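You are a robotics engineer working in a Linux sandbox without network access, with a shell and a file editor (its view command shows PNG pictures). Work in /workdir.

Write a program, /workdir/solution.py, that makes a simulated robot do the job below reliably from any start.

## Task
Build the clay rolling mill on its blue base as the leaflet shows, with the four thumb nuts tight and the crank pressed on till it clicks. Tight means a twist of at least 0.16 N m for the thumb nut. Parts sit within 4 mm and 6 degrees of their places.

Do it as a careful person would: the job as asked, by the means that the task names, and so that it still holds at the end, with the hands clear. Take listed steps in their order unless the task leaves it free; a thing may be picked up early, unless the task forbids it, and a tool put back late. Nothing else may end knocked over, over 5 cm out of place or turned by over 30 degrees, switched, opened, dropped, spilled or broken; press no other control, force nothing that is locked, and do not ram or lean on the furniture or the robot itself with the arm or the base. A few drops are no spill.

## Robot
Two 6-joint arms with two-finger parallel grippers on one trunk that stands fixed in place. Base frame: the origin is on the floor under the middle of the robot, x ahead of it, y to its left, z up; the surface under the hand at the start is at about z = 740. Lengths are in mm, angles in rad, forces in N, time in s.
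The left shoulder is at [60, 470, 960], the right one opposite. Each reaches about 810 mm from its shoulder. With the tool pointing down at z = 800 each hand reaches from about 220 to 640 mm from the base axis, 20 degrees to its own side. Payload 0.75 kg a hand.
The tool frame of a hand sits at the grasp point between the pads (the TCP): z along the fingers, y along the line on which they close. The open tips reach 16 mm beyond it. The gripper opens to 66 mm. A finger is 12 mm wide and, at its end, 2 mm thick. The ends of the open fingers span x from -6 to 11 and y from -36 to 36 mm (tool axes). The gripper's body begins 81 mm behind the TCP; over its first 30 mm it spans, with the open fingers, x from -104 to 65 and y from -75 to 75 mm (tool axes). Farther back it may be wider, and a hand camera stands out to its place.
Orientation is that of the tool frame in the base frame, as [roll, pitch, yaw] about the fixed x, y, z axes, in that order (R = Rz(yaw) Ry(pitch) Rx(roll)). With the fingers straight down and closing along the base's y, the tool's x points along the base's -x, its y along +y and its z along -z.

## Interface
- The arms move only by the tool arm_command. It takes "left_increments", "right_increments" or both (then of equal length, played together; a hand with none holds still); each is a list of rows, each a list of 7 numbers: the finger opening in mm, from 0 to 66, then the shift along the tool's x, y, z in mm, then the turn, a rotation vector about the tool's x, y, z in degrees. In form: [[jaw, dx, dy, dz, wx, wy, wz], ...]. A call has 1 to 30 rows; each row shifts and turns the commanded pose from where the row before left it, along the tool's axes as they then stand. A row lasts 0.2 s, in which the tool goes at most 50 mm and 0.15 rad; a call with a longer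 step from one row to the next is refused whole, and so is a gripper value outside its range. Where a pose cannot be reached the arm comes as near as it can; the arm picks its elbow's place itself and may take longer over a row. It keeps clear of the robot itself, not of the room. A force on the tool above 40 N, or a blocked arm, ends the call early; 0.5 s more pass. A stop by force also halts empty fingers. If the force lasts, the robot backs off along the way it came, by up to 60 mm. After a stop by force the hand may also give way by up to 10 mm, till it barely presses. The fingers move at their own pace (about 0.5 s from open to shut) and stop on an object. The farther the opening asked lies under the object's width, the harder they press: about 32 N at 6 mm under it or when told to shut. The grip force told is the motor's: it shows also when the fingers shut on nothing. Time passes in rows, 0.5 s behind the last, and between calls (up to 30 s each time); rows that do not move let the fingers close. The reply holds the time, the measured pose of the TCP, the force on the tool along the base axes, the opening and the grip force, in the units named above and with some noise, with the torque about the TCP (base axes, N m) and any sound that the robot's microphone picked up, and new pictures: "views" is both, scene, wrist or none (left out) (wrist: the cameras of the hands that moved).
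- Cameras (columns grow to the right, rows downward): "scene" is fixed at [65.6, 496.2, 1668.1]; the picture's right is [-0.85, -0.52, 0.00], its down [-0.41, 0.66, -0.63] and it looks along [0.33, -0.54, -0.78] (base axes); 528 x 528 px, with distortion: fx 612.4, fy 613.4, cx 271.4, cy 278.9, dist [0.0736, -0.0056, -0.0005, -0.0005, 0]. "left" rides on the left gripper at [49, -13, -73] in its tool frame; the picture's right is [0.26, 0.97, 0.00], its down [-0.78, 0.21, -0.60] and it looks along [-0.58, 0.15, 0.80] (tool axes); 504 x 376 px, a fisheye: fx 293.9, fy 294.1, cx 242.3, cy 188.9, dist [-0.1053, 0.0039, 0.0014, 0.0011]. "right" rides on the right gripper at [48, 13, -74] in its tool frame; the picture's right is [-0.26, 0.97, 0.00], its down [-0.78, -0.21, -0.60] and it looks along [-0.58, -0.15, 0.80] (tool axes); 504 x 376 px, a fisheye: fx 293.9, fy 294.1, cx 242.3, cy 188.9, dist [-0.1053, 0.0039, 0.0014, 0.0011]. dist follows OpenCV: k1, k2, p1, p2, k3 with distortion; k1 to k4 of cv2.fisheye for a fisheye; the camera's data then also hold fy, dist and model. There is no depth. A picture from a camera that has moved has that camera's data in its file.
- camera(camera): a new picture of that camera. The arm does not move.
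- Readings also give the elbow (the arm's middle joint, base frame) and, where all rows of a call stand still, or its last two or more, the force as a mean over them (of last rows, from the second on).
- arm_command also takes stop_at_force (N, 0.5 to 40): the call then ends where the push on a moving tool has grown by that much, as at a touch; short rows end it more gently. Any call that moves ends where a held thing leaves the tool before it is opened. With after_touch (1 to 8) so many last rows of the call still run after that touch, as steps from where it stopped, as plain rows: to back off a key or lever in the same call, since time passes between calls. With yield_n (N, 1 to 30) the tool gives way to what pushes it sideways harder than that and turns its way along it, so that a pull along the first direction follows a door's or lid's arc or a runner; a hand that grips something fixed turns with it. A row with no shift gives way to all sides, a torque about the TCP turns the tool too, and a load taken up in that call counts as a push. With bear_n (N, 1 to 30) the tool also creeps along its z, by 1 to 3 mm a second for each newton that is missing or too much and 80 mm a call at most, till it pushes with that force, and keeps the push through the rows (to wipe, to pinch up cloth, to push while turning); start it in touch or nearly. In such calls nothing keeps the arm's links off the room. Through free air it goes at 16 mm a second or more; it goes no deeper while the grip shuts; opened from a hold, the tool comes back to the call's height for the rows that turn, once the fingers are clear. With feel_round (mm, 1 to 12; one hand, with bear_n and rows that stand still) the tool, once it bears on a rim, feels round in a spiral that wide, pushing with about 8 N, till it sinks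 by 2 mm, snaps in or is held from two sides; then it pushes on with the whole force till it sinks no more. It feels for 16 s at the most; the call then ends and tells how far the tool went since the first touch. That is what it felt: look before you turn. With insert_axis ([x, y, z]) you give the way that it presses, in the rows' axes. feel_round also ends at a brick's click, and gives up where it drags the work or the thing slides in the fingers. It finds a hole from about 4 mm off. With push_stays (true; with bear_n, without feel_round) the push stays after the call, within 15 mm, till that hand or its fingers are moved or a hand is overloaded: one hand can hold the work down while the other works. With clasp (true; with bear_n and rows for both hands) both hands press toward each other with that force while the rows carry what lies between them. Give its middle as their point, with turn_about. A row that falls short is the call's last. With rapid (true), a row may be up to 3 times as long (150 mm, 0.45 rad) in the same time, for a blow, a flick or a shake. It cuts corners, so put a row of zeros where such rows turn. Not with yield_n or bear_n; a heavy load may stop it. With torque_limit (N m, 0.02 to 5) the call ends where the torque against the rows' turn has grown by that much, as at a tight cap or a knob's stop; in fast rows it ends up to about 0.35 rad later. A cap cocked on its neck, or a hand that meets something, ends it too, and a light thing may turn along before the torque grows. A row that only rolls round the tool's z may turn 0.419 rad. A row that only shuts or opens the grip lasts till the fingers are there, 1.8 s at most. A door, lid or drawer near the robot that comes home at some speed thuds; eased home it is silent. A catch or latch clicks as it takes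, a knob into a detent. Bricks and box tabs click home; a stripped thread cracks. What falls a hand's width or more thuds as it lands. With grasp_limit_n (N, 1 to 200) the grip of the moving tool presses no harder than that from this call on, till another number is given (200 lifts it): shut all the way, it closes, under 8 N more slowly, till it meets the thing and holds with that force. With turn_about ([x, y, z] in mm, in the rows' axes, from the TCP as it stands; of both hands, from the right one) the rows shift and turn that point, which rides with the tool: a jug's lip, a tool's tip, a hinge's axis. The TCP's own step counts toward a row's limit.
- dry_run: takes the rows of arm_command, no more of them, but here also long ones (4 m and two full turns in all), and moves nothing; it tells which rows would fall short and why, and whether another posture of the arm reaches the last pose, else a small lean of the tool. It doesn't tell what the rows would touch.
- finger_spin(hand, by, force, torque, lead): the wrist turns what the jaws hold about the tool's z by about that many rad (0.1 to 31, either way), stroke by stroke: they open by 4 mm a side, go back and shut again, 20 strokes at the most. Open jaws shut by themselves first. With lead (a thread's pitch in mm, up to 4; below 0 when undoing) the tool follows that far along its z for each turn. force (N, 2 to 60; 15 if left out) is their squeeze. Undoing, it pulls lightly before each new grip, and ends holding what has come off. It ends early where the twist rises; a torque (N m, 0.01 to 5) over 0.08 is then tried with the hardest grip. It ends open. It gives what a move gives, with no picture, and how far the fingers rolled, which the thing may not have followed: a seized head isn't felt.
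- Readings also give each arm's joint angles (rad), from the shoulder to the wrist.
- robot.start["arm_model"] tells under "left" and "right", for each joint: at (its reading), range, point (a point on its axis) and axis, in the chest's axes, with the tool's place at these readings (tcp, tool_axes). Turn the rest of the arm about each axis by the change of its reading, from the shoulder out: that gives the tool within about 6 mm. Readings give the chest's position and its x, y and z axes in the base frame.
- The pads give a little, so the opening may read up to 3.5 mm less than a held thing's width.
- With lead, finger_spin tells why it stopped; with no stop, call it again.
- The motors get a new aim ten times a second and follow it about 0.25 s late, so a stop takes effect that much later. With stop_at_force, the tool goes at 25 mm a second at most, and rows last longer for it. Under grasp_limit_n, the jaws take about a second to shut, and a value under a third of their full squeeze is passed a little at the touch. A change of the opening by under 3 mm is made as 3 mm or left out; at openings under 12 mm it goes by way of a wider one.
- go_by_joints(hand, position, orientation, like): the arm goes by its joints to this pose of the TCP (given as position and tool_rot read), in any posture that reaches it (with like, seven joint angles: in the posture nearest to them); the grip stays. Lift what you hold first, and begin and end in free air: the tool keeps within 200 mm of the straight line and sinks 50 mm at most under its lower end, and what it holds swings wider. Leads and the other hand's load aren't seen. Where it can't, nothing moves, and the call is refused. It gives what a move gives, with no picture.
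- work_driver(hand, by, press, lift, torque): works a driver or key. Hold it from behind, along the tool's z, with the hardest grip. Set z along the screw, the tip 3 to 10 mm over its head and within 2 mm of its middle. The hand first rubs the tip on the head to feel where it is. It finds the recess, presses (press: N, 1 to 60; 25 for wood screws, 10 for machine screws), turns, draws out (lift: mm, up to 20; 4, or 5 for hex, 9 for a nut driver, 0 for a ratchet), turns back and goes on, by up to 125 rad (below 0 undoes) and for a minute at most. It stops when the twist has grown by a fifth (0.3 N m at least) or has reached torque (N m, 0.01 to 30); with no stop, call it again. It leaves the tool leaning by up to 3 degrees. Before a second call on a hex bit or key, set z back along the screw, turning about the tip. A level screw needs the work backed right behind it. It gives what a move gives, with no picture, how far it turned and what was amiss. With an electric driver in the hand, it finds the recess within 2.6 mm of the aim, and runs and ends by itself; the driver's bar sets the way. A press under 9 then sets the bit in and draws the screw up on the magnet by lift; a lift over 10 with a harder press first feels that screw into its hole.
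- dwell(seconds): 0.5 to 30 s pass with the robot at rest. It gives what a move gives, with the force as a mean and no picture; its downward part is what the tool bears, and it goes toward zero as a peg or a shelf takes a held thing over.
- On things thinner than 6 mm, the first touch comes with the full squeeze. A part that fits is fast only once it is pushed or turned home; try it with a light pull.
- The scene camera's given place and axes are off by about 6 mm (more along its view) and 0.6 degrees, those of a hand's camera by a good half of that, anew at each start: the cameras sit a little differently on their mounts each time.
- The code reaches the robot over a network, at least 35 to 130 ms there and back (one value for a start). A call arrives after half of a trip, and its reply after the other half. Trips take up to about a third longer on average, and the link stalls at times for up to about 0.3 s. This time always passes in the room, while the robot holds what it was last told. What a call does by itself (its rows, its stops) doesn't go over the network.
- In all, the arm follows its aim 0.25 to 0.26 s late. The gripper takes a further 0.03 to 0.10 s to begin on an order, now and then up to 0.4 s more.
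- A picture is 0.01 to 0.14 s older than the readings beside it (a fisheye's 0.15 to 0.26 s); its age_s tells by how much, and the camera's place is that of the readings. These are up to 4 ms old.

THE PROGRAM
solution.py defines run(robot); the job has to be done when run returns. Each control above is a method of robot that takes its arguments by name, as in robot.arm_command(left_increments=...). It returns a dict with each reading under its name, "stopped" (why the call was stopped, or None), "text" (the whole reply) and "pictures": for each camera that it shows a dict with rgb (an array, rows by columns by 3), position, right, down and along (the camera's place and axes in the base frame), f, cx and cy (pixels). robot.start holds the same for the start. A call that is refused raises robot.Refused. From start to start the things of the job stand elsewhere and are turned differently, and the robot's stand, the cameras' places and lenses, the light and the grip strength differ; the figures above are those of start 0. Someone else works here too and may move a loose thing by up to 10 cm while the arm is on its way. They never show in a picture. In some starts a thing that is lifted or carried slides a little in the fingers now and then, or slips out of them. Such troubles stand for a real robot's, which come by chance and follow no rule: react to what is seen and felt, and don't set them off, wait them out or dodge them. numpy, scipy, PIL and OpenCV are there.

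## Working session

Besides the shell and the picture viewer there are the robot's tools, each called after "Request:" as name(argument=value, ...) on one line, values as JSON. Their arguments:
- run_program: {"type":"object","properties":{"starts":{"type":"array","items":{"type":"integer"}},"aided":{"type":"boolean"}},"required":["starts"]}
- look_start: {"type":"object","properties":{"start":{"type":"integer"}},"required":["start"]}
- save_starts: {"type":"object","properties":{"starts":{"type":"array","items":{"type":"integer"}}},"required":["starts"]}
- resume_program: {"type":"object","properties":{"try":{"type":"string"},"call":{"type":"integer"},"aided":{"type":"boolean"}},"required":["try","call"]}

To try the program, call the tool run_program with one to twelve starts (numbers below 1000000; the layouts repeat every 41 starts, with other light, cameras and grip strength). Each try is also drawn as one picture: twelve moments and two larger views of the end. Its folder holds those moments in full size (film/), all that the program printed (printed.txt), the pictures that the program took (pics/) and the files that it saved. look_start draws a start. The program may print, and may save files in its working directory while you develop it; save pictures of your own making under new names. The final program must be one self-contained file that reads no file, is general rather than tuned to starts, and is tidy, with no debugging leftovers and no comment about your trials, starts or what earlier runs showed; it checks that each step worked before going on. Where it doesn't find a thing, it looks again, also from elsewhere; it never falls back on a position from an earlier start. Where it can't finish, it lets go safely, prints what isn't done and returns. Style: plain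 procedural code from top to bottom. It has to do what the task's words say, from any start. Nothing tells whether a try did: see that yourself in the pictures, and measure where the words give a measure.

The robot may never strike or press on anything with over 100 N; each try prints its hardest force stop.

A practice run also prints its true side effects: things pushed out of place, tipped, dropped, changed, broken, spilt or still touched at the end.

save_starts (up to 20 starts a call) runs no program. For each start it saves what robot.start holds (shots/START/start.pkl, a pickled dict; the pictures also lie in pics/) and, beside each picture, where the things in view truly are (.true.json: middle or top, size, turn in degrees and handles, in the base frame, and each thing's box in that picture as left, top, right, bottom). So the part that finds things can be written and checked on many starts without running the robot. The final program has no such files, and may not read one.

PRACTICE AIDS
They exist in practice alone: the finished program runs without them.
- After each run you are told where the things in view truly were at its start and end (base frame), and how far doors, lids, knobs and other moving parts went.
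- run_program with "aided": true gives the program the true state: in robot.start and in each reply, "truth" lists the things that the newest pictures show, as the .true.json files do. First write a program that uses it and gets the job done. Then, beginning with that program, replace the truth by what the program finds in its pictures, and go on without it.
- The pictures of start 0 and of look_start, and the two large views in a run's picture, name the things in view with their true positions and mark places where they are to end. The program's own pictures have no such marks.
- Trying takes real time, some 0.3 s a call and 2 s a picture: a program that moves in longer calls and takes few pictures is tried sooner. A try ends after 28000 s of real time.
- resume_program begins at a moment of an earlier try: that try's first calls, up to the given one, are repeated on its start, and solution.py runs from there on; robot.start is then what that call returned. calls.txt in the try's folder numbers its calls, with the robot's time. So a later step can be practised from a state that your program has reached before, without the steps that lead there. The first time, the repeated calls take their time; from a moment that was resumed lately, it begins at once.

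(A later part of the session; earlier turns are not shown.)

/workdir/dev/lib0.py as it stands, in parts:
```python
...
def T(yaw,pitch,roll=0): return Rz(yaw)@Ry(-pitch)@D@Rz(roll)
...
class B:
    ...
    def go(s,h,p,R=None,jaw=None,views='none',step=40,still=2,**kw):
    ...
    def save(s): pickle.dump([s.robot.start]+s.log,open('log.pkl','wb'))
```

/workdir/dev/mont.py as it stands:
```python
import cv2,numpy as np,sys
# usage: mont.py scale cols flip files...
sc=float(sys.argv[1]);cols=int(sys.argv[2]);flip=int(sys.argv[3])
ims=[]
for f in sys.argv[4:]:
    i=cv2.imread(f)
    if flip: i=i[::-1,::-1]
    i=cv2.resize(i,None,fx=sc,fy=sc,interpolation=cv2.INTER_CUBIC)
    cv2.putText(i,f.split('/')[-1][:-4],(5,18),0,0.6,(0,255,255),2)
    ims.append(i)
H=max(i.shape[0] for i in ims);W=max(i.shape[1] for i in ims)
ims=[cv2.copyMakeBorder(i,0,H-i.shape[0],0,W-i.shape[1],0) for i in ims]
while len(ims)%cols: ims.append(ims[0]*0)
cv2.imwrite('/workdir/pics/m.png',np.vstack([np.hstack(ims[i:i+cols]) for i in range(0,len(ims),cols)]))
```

View /workdir/pics/m.png

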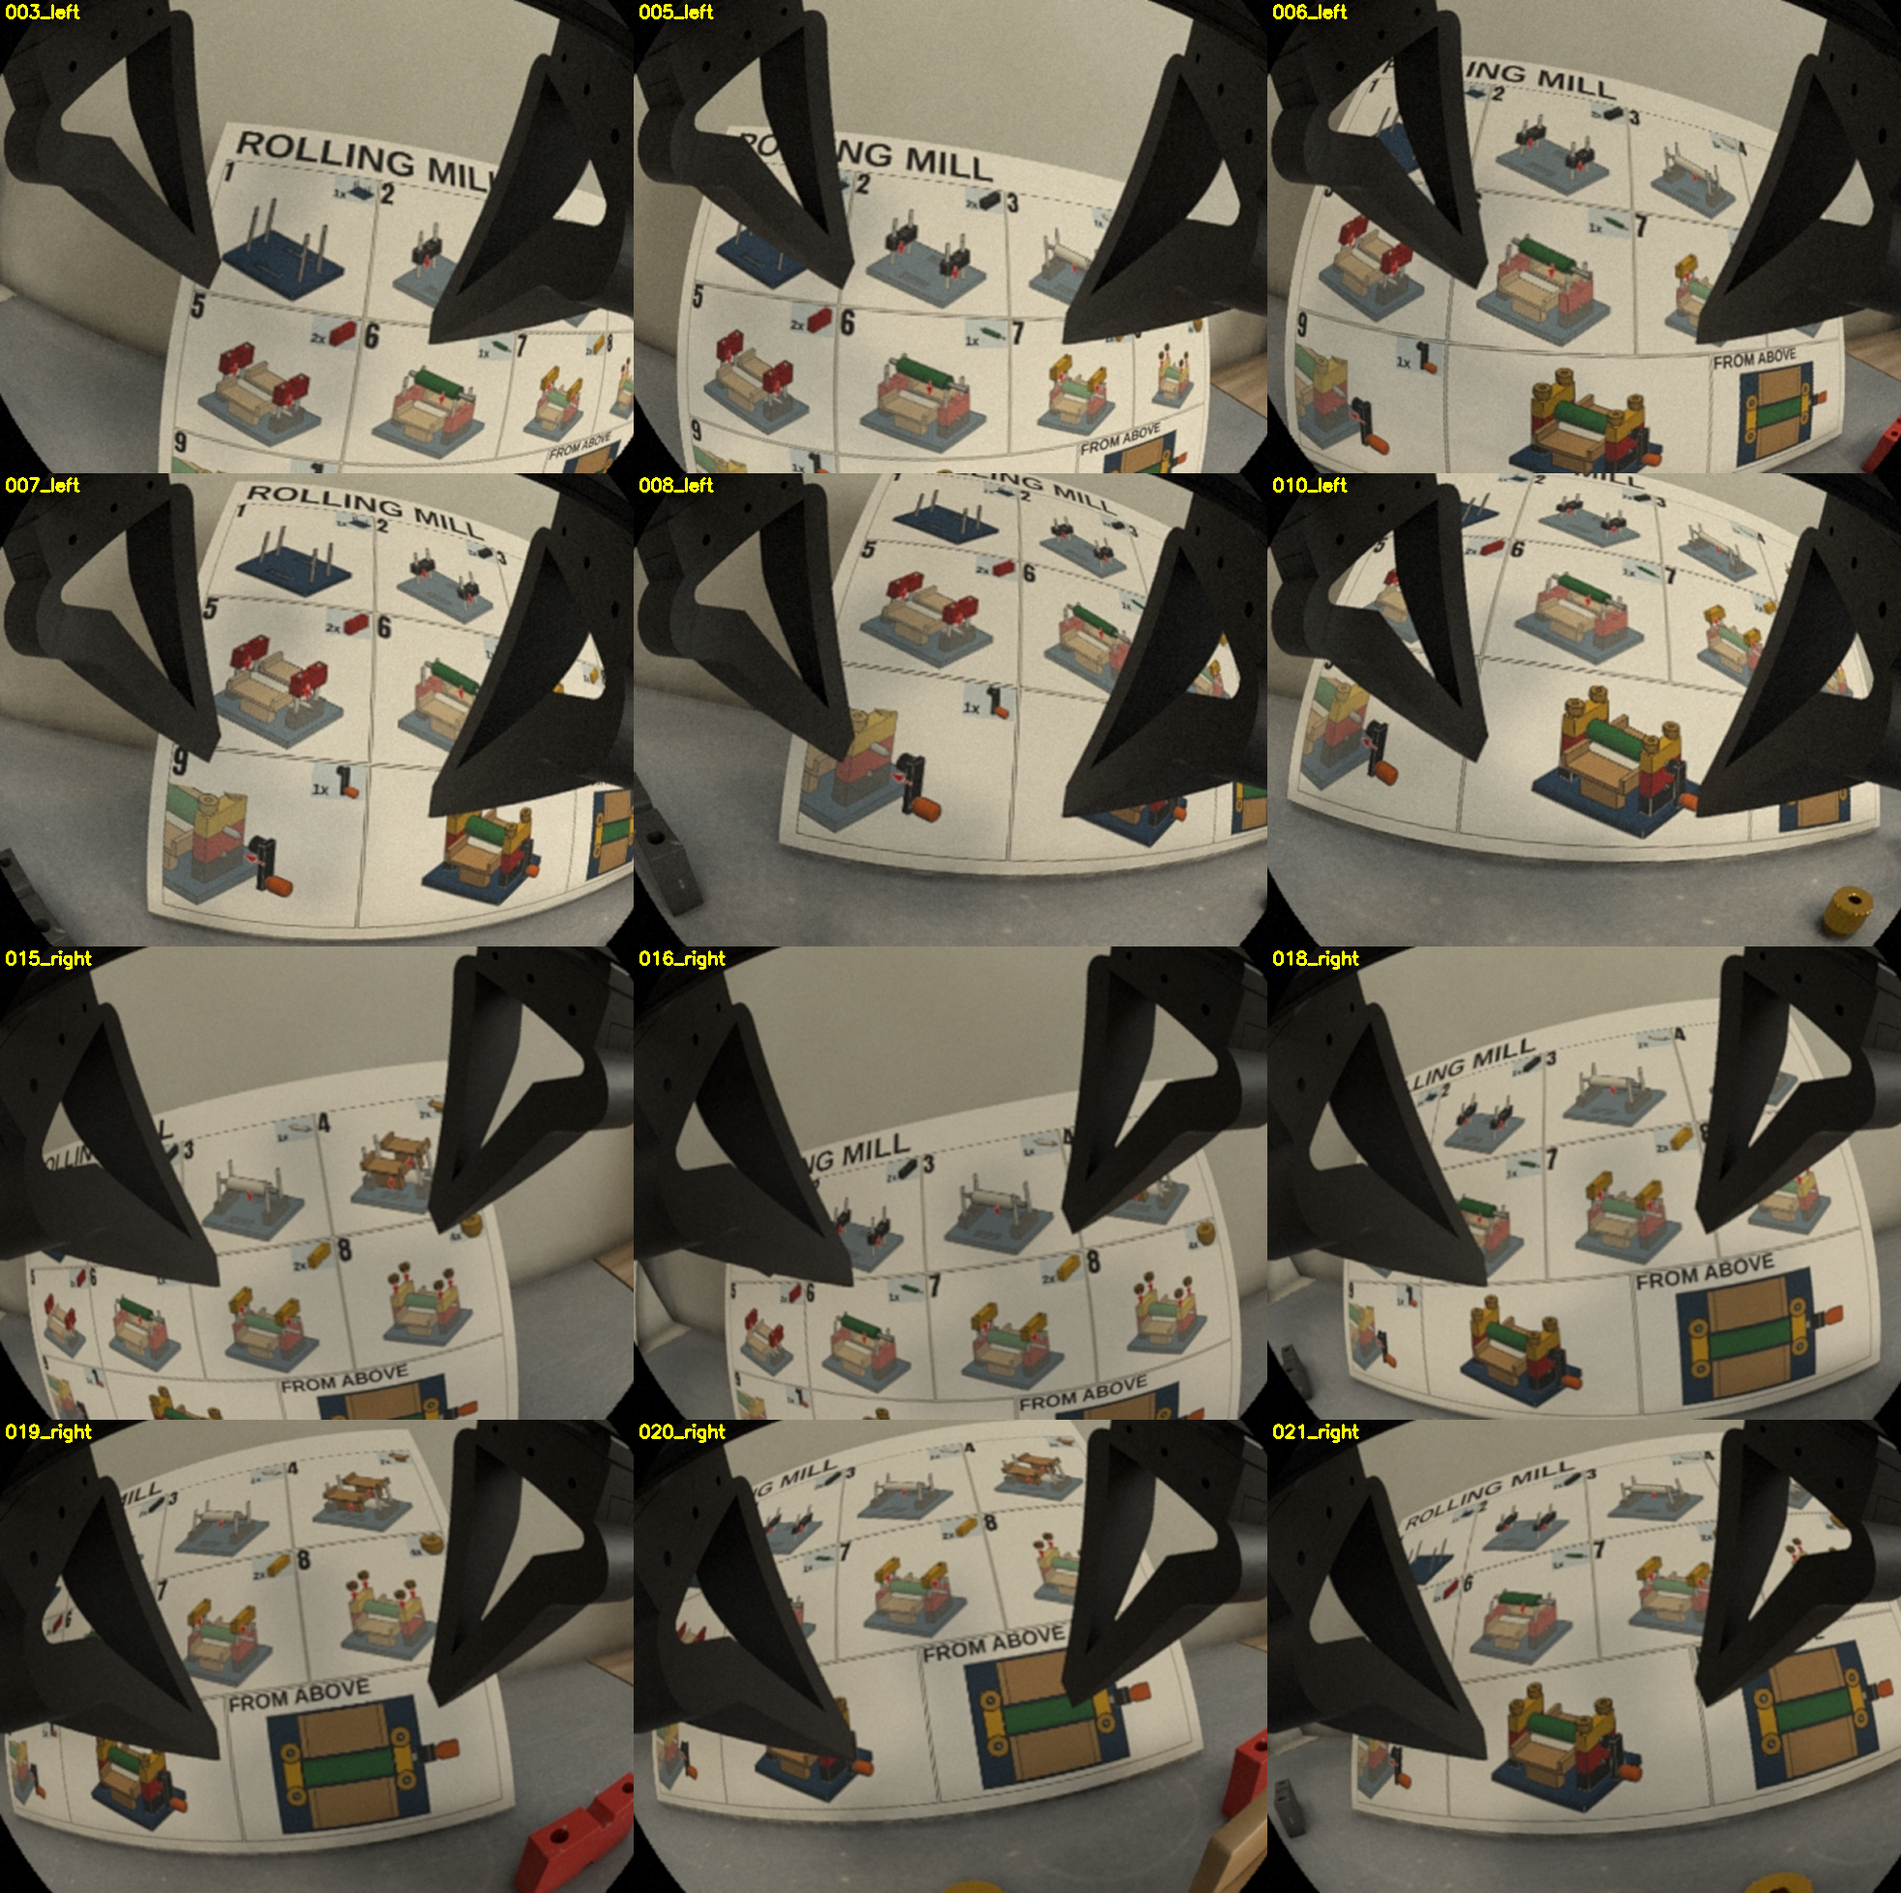

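```bash
cd /workdir; python3 - <<'E'
import cv2,numpy as np
def c(n,x,y,w=130,h=110):
    i=cv2.imread(f'runs/005_start4/pics/{n}.png')[::-1,::-1]
    return cv2.resize(i[y:y+h,x:x+w],None,fx=4,fy=4,interpolation=cv2.INTER_LANCZOS4)
a=[c('010_left',215,160),c('008_left',125,175),c('019_right',225,40),c('020_right',255,180,200,110)[:,:]]
a=[c('010_left',215,165),c('008_left',125,180),c('019_right',225,25)]
b=[c('020_right',275,180),c('015_right',255,125),c('007_left',160,115)]
cv2.imwrite('pics/m.png',np.vstack([np.hstack(a),np.hstack(b)]))
E
```

```text
(no output)
```

View /workdir/pics/m.png

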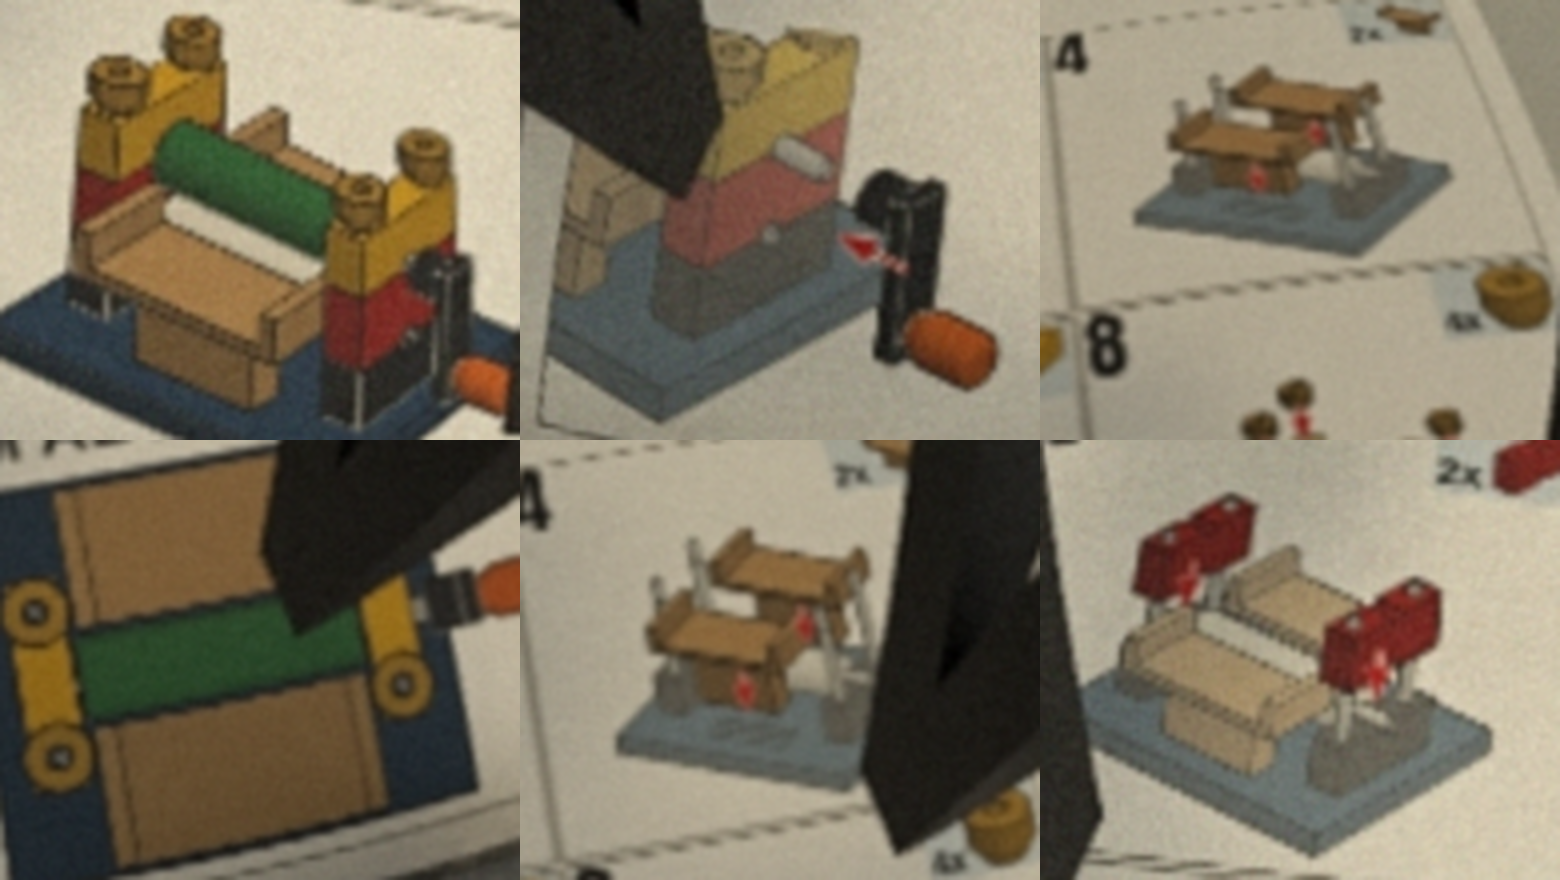

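```bash
cd /workdir; cat > dev/e2.py <<'E'
def run(robot):
    b=B(robot); go=b.go
    w='wrist'
    def look(h,tgt,yaw,pitch,off=(-30,0,60),roll=0):
        R=T(yaw,pitch,roll); p=np.array(tgt)-R@np.array(off)
        return go(h,p,R,views=w,still=3)
    go('right',[330,-330,1000],D)
    go('left',[380,150,1000],T(-30,0))
    for yaw,pitch,off in [(-40,0,(-30,0,130)),(-40,10,(-20,0,100)),(0,10,(-20,0,100)),(-90,10,(-20,0,100)),(-90,30,(-40,0,100)),(-40,35,(-40,0,130))]:
        look('left',[470,50,800],yaw,pitch,off)
    go('left',[380,250,950],T(-30,0))
    look('left',[325,270,775],0,0,(-20,0,50))
    look('left',[325,270,775],-30,20,(-20,0,50))
    look('left',[325,270,775],60,0,(-20,0,50))
    look('left',[328,174,775],0,0,(-20,0,50))
    look('left',[322,344,755],0,0,(-20,0,45))
    look('left',[497,250,775],0,0,(-20,0,100))
    look('left',[497,250,775],-90,0,(-20,0,100))
    look('left',[533,170,775],0,0,(-20,0,50))
    look('left',[533,170,775],60,0,(-20,0,50))
    look('left',[533,330,775],0,0,(-20,0,50))
    look('left',[462,330,775],-60,0,(-20,0,50))
    look('left',[611,293,770],-20,0,(-20,0,50))
    go('left',[380,330,1000],D)
    look('right',[371,-328,760],0,0,(-20,0,100))
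    look('right',[371,-328,760],0,0,(-20,0,45))
    look('right',[371,-328,760],80,0,(-20,0,45))
    look('right',[371,-328,760],0,0,(-20,0,45))
    look('right',[371,-328,760],-80,0,(-20,0,45))
    look('right',[371,-328,760],-80,0,(-70,0,45))
    go('right',[371,-300,900],D)
    look('right',[438,-238,810],0,0,(-20,0,70))
    look('right',[438,-238,810],80,0,(-20,0,70))
    look('right',[438,-238,790],80,30,(-40,0,70))
    look('right',[438,-238,790],0,30,(-40,0,70))
    go('right',[371,-200,950],D)
    for yaw,pitch,off in [(40,15,(-30,0,130)),(90,20,(-20,0,100)),(10,25,(-20,0,100))]:
        look('right',[470,50,800],yaw,pitch,off)
    # push test on the base's near edge
    go('right',[360,10,900],T(40,15),jaw=0)
    go('right',[365,20,790],T(40,15),jaw=0)
    go('right',[375,20,758],T(40,15),jaw=0,step=10,views=w)
    go('right',[420,20,758],T(40,15),jaw=0,step=5,views='both')
    go('right',[360,20,758],T(40,15),jaw=0,step=10,views='both')
    go('right',[360,0,950],T(40,15),jaw=0,views='both')
    b.save()
E
cat dev/lib0.py dev/e2.py > solution.py
```

```text
(no output)
```

Request:
run_program(starts=[4])

```text
start 4: the program ran to its end; ended at 110 s after 43 calls; force stops 1, the hardest at 40 N; side effects: none; picture: runs/006_start4/film.png
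truly, at the start (base frame, mm): bearing block middle [611.0, 293.0, 755.0], turned 155.0 degrees; bearing block middle [536.0, -314.0, 755.0], turned 14.0 degrees; spacer block middle [325.0, 270.0, 758.0], turned -30.0 degrees; spacer block middle [612.0, -202.0, 758.0], turned -173.0 degrees; cap block middle [328.0, -37.0, 755.0], turned 14.0 degrees; cap block middle [328.0, 174.0, 755.0], turned 22.0 degrees; idle roller middle [462.0, 252.0, 762.0], turned -176.0 degrees; drive roller middle [533.0, 247.0, 762.0], turned -177.0 degrees; feed board middle [504.0, -131.0, 775.0], turned -168.0 degrees; feed board middle [438.0, -238.0, 775.0], turned -7.0 degrees; thumb nut middle [386.0, -75.0, 749.0], turned -104.0 degrees; thumb nut middle [322.0, 344.0, 749.0], turned 112.0 degrees; thumb nut middle [319.0, -173.0, 749.0], turned -158.0 degrees; thumb nut middle [590.0, -42.0, 749.0], turned -132.0 degrees; hand crank middle [371.0, -328.0, 751.0], turned 16.0 degrees; rolling mill base middle [470.0, 50.0, 803.0], turned -90.0 degrees
truly, at the end (base frame, mm): bearing block middle [611.0, 293.0, 755.0], turned 155.0 degrees; bearing block middle [536.0, -314.0, 755.0], turned 14.0 degrees; spacer block middle [325.0, 270.0, 758.0], turned -30.0 degrees; spacer block middle [612.0, -202.0, 758.0], turned -173.0 degrees; cap block middle [328.0, -37.0, 755.0], turned 14.0 degrees; cap block middle [328.0, 174.0, 755.0], turned 22.0 degrees; idle roller middle [462.0, 252.0, 762.0], turned -176.0 degrees; drive roller middle [533.0, 247.0, 762.0], turned -177.0 degrees; feed board middle [504.0, -131.0, 775.0], turned -168.0 degrees; feed board middle [435.0, -235.0, 775.0], turned -21.0 degrees; thumb nut middle [386.0, -75.0, 749.0], turned -104.0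 degrees; thumb nut middle [322.0, 344.0, 749.0], turned 112.0 degrees; thumb nut middle [319.0, -173.0, 749.0], turned -158.0 degrees; thumb nut middle [590.0, -42.0, 749.0], turned -132.0 degrees; hand crank middle [371.0, -328.0, 751.0], turned 16.0 degrees; rolling mill base middle [505.0, 58.0, 803.0], turned -107.0 degrees
5] [2.0, 2.1, 7.2] 65.9 None 59.0 reach 339
24 right cmd [ 351. -328.  805.] got [349.1, -328.1, 805.7] [ 0.72 -0.52 -0.15] [3.0, 2.7, 5.7] 65.9 None 60.6 reach 327
25 right cmd [ 367.5 -347.7  805. ] got [364.1, -347.7, 802.3] [ 0.45  0.25 -0.21] [-12.3, -4.9, 1.9] 65.9 None 64.1 reach 334
26 right cmd [ 351. -328.  805.] got [348.6, -327.9, 799.2] [ 0.38  0.63 -0.21] [9.4, 3.1, -1.5] 65.9 None 67.5 reach 327
27 right cmd [ 367.5 -308.3  805. ] got [362.0, -309.5, 802.7] [ 0.63  0.07 -0.19] [-11.4, -5.9, 0.2] 65.9 None 70.9 reach 350
28 right cmd [ 358.8 -259.1  805. ] got [355.7, -261.4, 803.7] [ 0.64  0.02 -0.19] [-10.9, -8.0, 2.3] 65.9 None 72.5 reach 369
29 right cmd [ 371. -300.  900.] got [364.3, -303.5, 887.5] [-0.2   1.49 -0.55] [-1.7, -0.8, -9.6] 65.9 None 75.7 reach 381
30 right cmd [ 418. -238.  880.] got [415.6, -242.3, 877.5] [ 0.49  0.29 -0.09] [-13.1, -10.0, -0.9] 65.9 None 77.5 reach 443
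31 right cmd [ 434.5 -257.7  880. ] got [430.0, -258.1, 877.0] [ 0.24  0.34 -0.5 ] [-15.4, -7.0, -1.1] 65.9 None 80.9 reach 447
32 right cmd [ 425.9 -306.6  830.6] got [423.6, -304.5, 829.1] [ 0.97 -0.25 -0.03] [4.3, 0.8, 3.9] 65.9 None 83.1 reach 357
33 right cmd [ 368.4 -238.   830.6] got [366.0, -241.2, 827.9] [ 0.43  0.2  -0.13] [-7.6, -9.4, 1.7] 65.9 None 86.8 reach 315
34 right cmd [ 371. -200.  950.] got [366.4, -203.5, 946.6] [ 0.32 -0.   -0.09] [-12.3, -9.5, -4.5] 65.9 None 88.8 reach 454
35 right cmd [422.    9.7 917.8] got [419.0, 2.1, 913.8] [-0.06  0.38 -0.32] [-16.0, -21.7, -3.9] 65.9 None 91.2 reach 571
36 right cmd [470.   -3.  887.1] got [466.4, -5.4, 881.2] [-0.06  0.09 -0.38] [-23.1, -20.9, -2.4] 65.9 None 93.8 reach 583
37 right cmd [410.5  39.5 882.2] got [409.5, 36.4, 877.6] [-0.03  0.3  -0.1 ] [-13.2, -25.8, -2.1] 65.9 None 97.3 reach 572
38 right cmd [360.  10. 900.] got [356.9, 7.8, 877.6] [-1.48  0.69 -0.38] [12.2, 22.0, -2.6] 0.0 None 99.3 reach 534
39 right cmd [365.  20. 790.] got [362.4, 17.5, 791.5] [ 0.26 -0.17 -0.06] [1.3, 4.0, 4.6] 0.0 None 100.8 reach 529
40 right cmd [375.  20. 758.] got [371.4, 18.6, 759.3] [-0.17  0.07 -0.34] [-13.4, -21.1, 10.0] 0.0 None 102.7 reach 533
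41 right cmd [420.  20. 758.] got [411.1, 25.2, 759.2] [0.41 0.25 0.15] [-19.2, -20.5, 7.6] 0.0 None 105.5 reach 558
42 right cmd [360.  20. 758.] got [379.7, 15.4, 759.5] [ 0.33 -1.15 -1.14] [18.4, 16.6, 3.5] 0.0 None 107.7 reach 526
43 right cmd [360.   0. 950.] got [358.8, -1.2, 924.0] [-2.02  1.06 -0.42] [-1.9, -2.9, -8.3] 0.0 None 109.7 reach 540
```

```bash
cd /workdir; ls runs/006_start4/pics | grep png | tr '\n' ' '; cut -c1-150 runs/006_start4/printed.txt | head -23;  python3 dev/mont.py 1.25 3 1 $(ls runs/006_start4/pics/*.png | grep -v 000_ | head -6)
```

```text
000_left.png 000_right.png 000_scene.png 003_left.png 005_left.png 006_left.png 007_left.png 009_left.png 010_left.png 013_left.png 014_left.png 015_left.png 017_left.png 018_left.png 020_left.png 021_left.png 023_left.png 024_left.png 026_left.png 027_left.png 029_left.png 031_right.png 033_right.png 034_right.png 036_right.png 037_right.png 039_right.png 041_right.png 043_right.png 044_right.png 046_right.png 049_right.png 050_right.png 051_right.png 055_right.png 057_right.png 057_scene.png 058_right.png 058_scene.png 059_right.png 059_scene.png 1 right cmd [ 330. -330. 1000.] got [329.0, -331.1, 994.9] [ 0.21  0.63 -0.04] [11.8, 6.8, 4.0] 65.9 None 2.0 reach 387
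2 left cmd [ 380.  150. 1000.] got [379.4, 146.9, 996.4] [ 0.34  0.4  -0.  ] [12.5, -12.6, 4.1] 65.9 None 4.0 reach 512
3 left cmd [447.   69.3 930. ] got [445.0, 69.9, 933.1] [-0.22 -0.12  0.2 ] [-11.9, 12.1, -1.6] 65.9 None 6.0 reach 582
4 left cmd [441.6  73.8 895. ] got [440.7, 75.3, 879.5] [1.23 1.33 0.22] [18.4, -16.4, -0.2] 65.9 None 7.6 reach 532
5 left cmd [432.9  50.  895. ] got [433.2, 50.1, 898.6] [-0.32  0.03 -0.26] [-14.5, 19.7, -3.0] 65.9 None 10.0 reach 555
6 left cmd [470.   87.1 895. ] got [469.7, 86.3, 898.6] [-0.2  -0.02  0.13] [-18.7, 15.7, -2.9] 65.9 None 13.8 reach 554
7 left cmd [470.  134.6 866.6] got [470.1, 131.3, 864.3] [-0.19 -0.03 -0.26] [11.0, -7.6, -2.0] 65.9 None 15.6 reach 479
8 left cmd [387.8 119.  883.5] got [390.4, 118.9, 874.6] [0.68 0.47 0.07] [9.2, -9.4, -5.8] 65.9 None 18.2 reach 377
9 left cmd [380. 250. 950.] got [375.5, 249.3, 940.8] [ 0.37  1.05 -0.17] [-2.1, 0.1, -7.6] 65.9 None 20.2 reach 432
10 left cmd [305. 270. 825.] got [308.7, 264.7, 831.3] [-0.89 -0.63 -0.21] [2.5, -1.3, 6.7] 65.9 None 22.4 reach 323
11 left cmd [293.9 287.9 815.1] got [294.3, 284.9, 812.9] [0.03 0.45 0.16] [8.4, -8.4, -5.1] 65.9 None 24.6 reach 233
12 left cmd [315.  252.7 825. ] got [315.0, 252.2, 828.0] [-0.48 -0.49 -0.61] [-9.3, 7.1, 1.1] 65.9 None 28.4 reach 341
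13 left cmd [308. 174. 825.] got [308.3, 173.6, 828.0] [-0.49 -0.17  0.72] [-8.7, 10.8, 1.2] 65.9 None 31.4 reach 392
14 left cmd [302. 344. 800.] got [300.6, 338.7, 796.7] [-0.21  0.69  0.21] [10.7, -7.0, -6.2] 65.9 None 33.6 reach 276
15 left cmd [477. 250. 875.] got [475.8, 251.5, 881.5] [-0.61 -0.    0.21] [-15.1, 7.4, -0.7] 65.9 None 36.0 reach 485
16 left cmd [497. 270. 875.] got [495.4, 268.1, 877.5] [-0.4   0.09  0.3 ] [-15.1, 6.3, -0.3] 65.9 None 39.9 reach 494
17 left cmd [513. 170. 825.] got [514.6, 182.0, 831.8] [ 0.54  0.77 -6.8 ] [14.8, -9.0, -0.6] 65.9 stopped in row 14 (left hand): the force on the too
18 left cmd [523.  152.7 825. ] got [515.9, 164.7, 839.9] [ 0.3   1.36 -8.63] [-30.9, 19.2, 1.4] 64.4 None 46.2 reach 565
19 left cmd [513. 330. 825.] got [530.7, 340.0, 825.0] [ 0.01  1.78 -6.79] [20.4, -6.8, -4.8] 65.9 None 49.2 reach 479
20 left cmd [452.  347.3 825. ] got [473.0, 363.7, 829.2] [ 0.06  1.67 -6.89] [15.3, -4.2, -3.6] 65.9 None 52.2 reach 416
21 left cmd [592.2 299.8 820. ] got [607.4, 302.8, 834.3] [-0.34  0.46 -7.02] [-28.5, 9.2, -0.3] 65.9 None 54.6 reach 562
22 left cmd [ 380.  330. 1000.] got [405.7, 357.6, 1007.6] [-0.15  0.87 -7.02] [16.2, -3.4, 2.1] 65.9 None 57.0 reach 424
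23 right cmd [ 351. -328.  860.] got [348.1, -327.0, 858.8] [ 0.72 -0.4  -0.15] [2.0, 2.1, 7.2] 65.9 None 59.0 reach 339
```

View /workdir/pics/m.png

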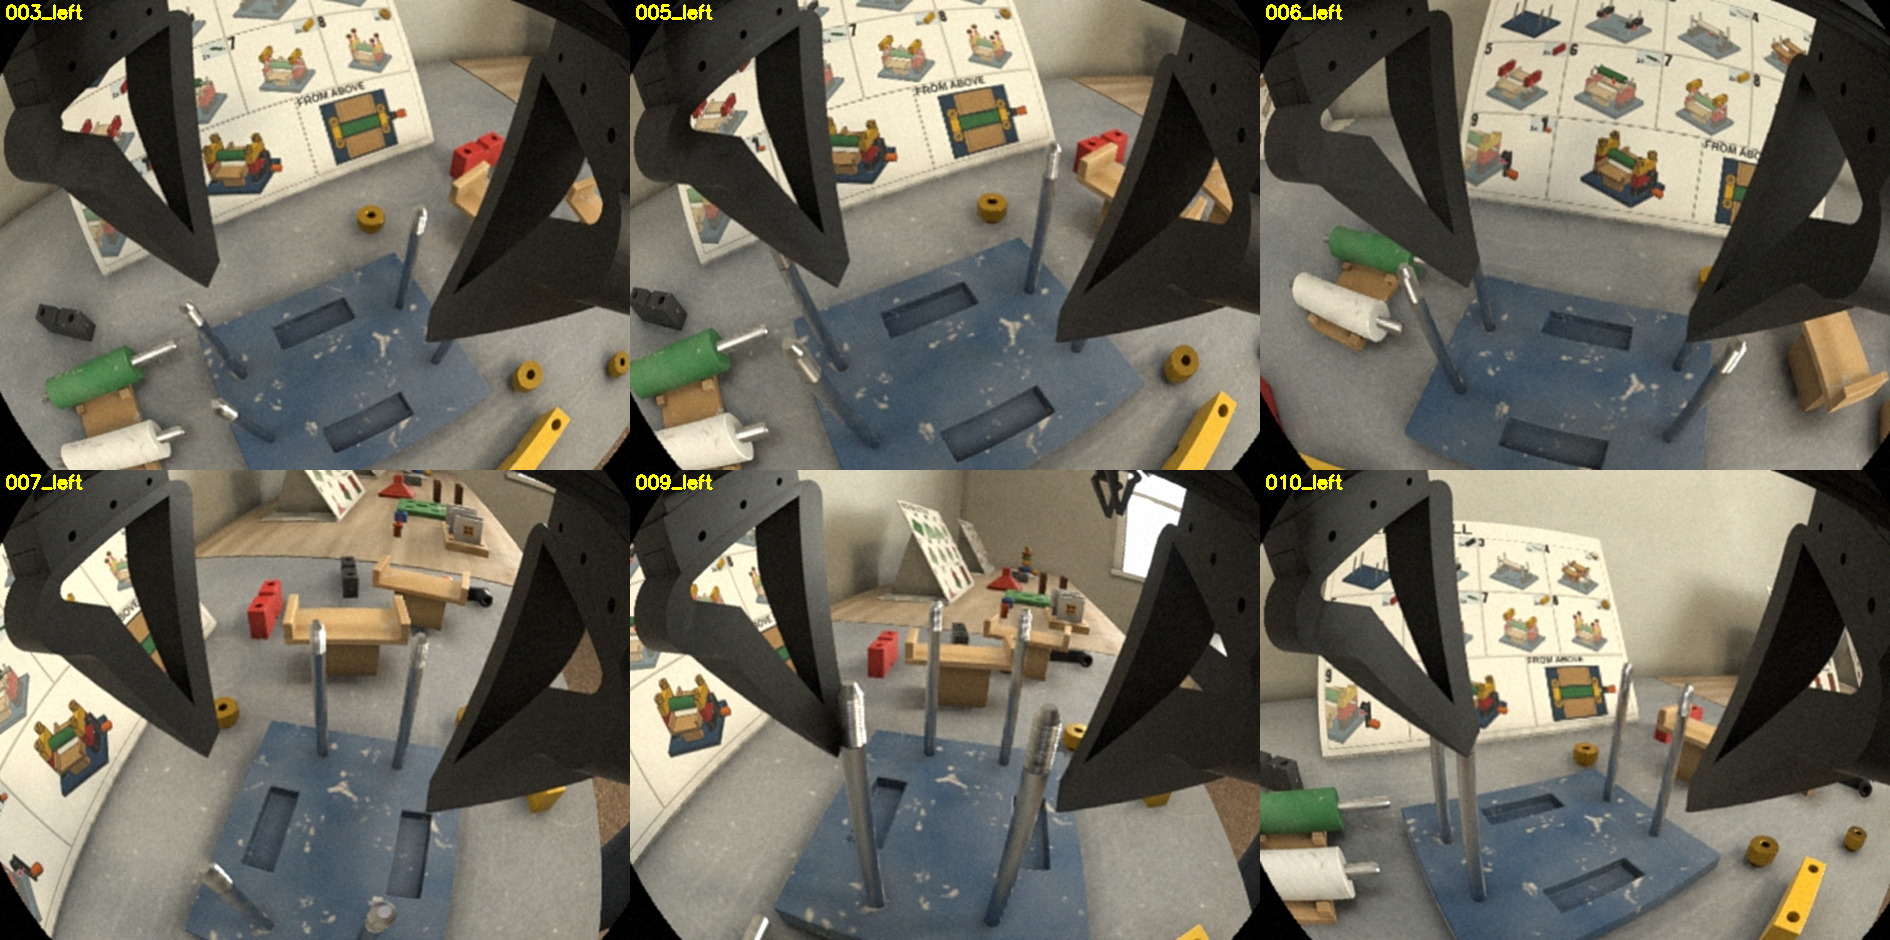

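```bash
cd /workdir/runs/006_start4/pics; python3 /workdir/dev/mont.py 1.25 3 1 014_left.png 015_left.png 017_left.png 018_left.png 020_left.png 023_left.png 024_left.png 026_left.png 029_left.png; cp /workdir/pics/m.png /workdir/pics/m1.png;  python3 /workdir/dev/mont.py 1.25 3 1 033_right.png 034_right.png 037_right.png 039_right.png 041_right.png 043_right.png 044_right.png 046_right.png 055_right.png
```

```text
(no output)
```

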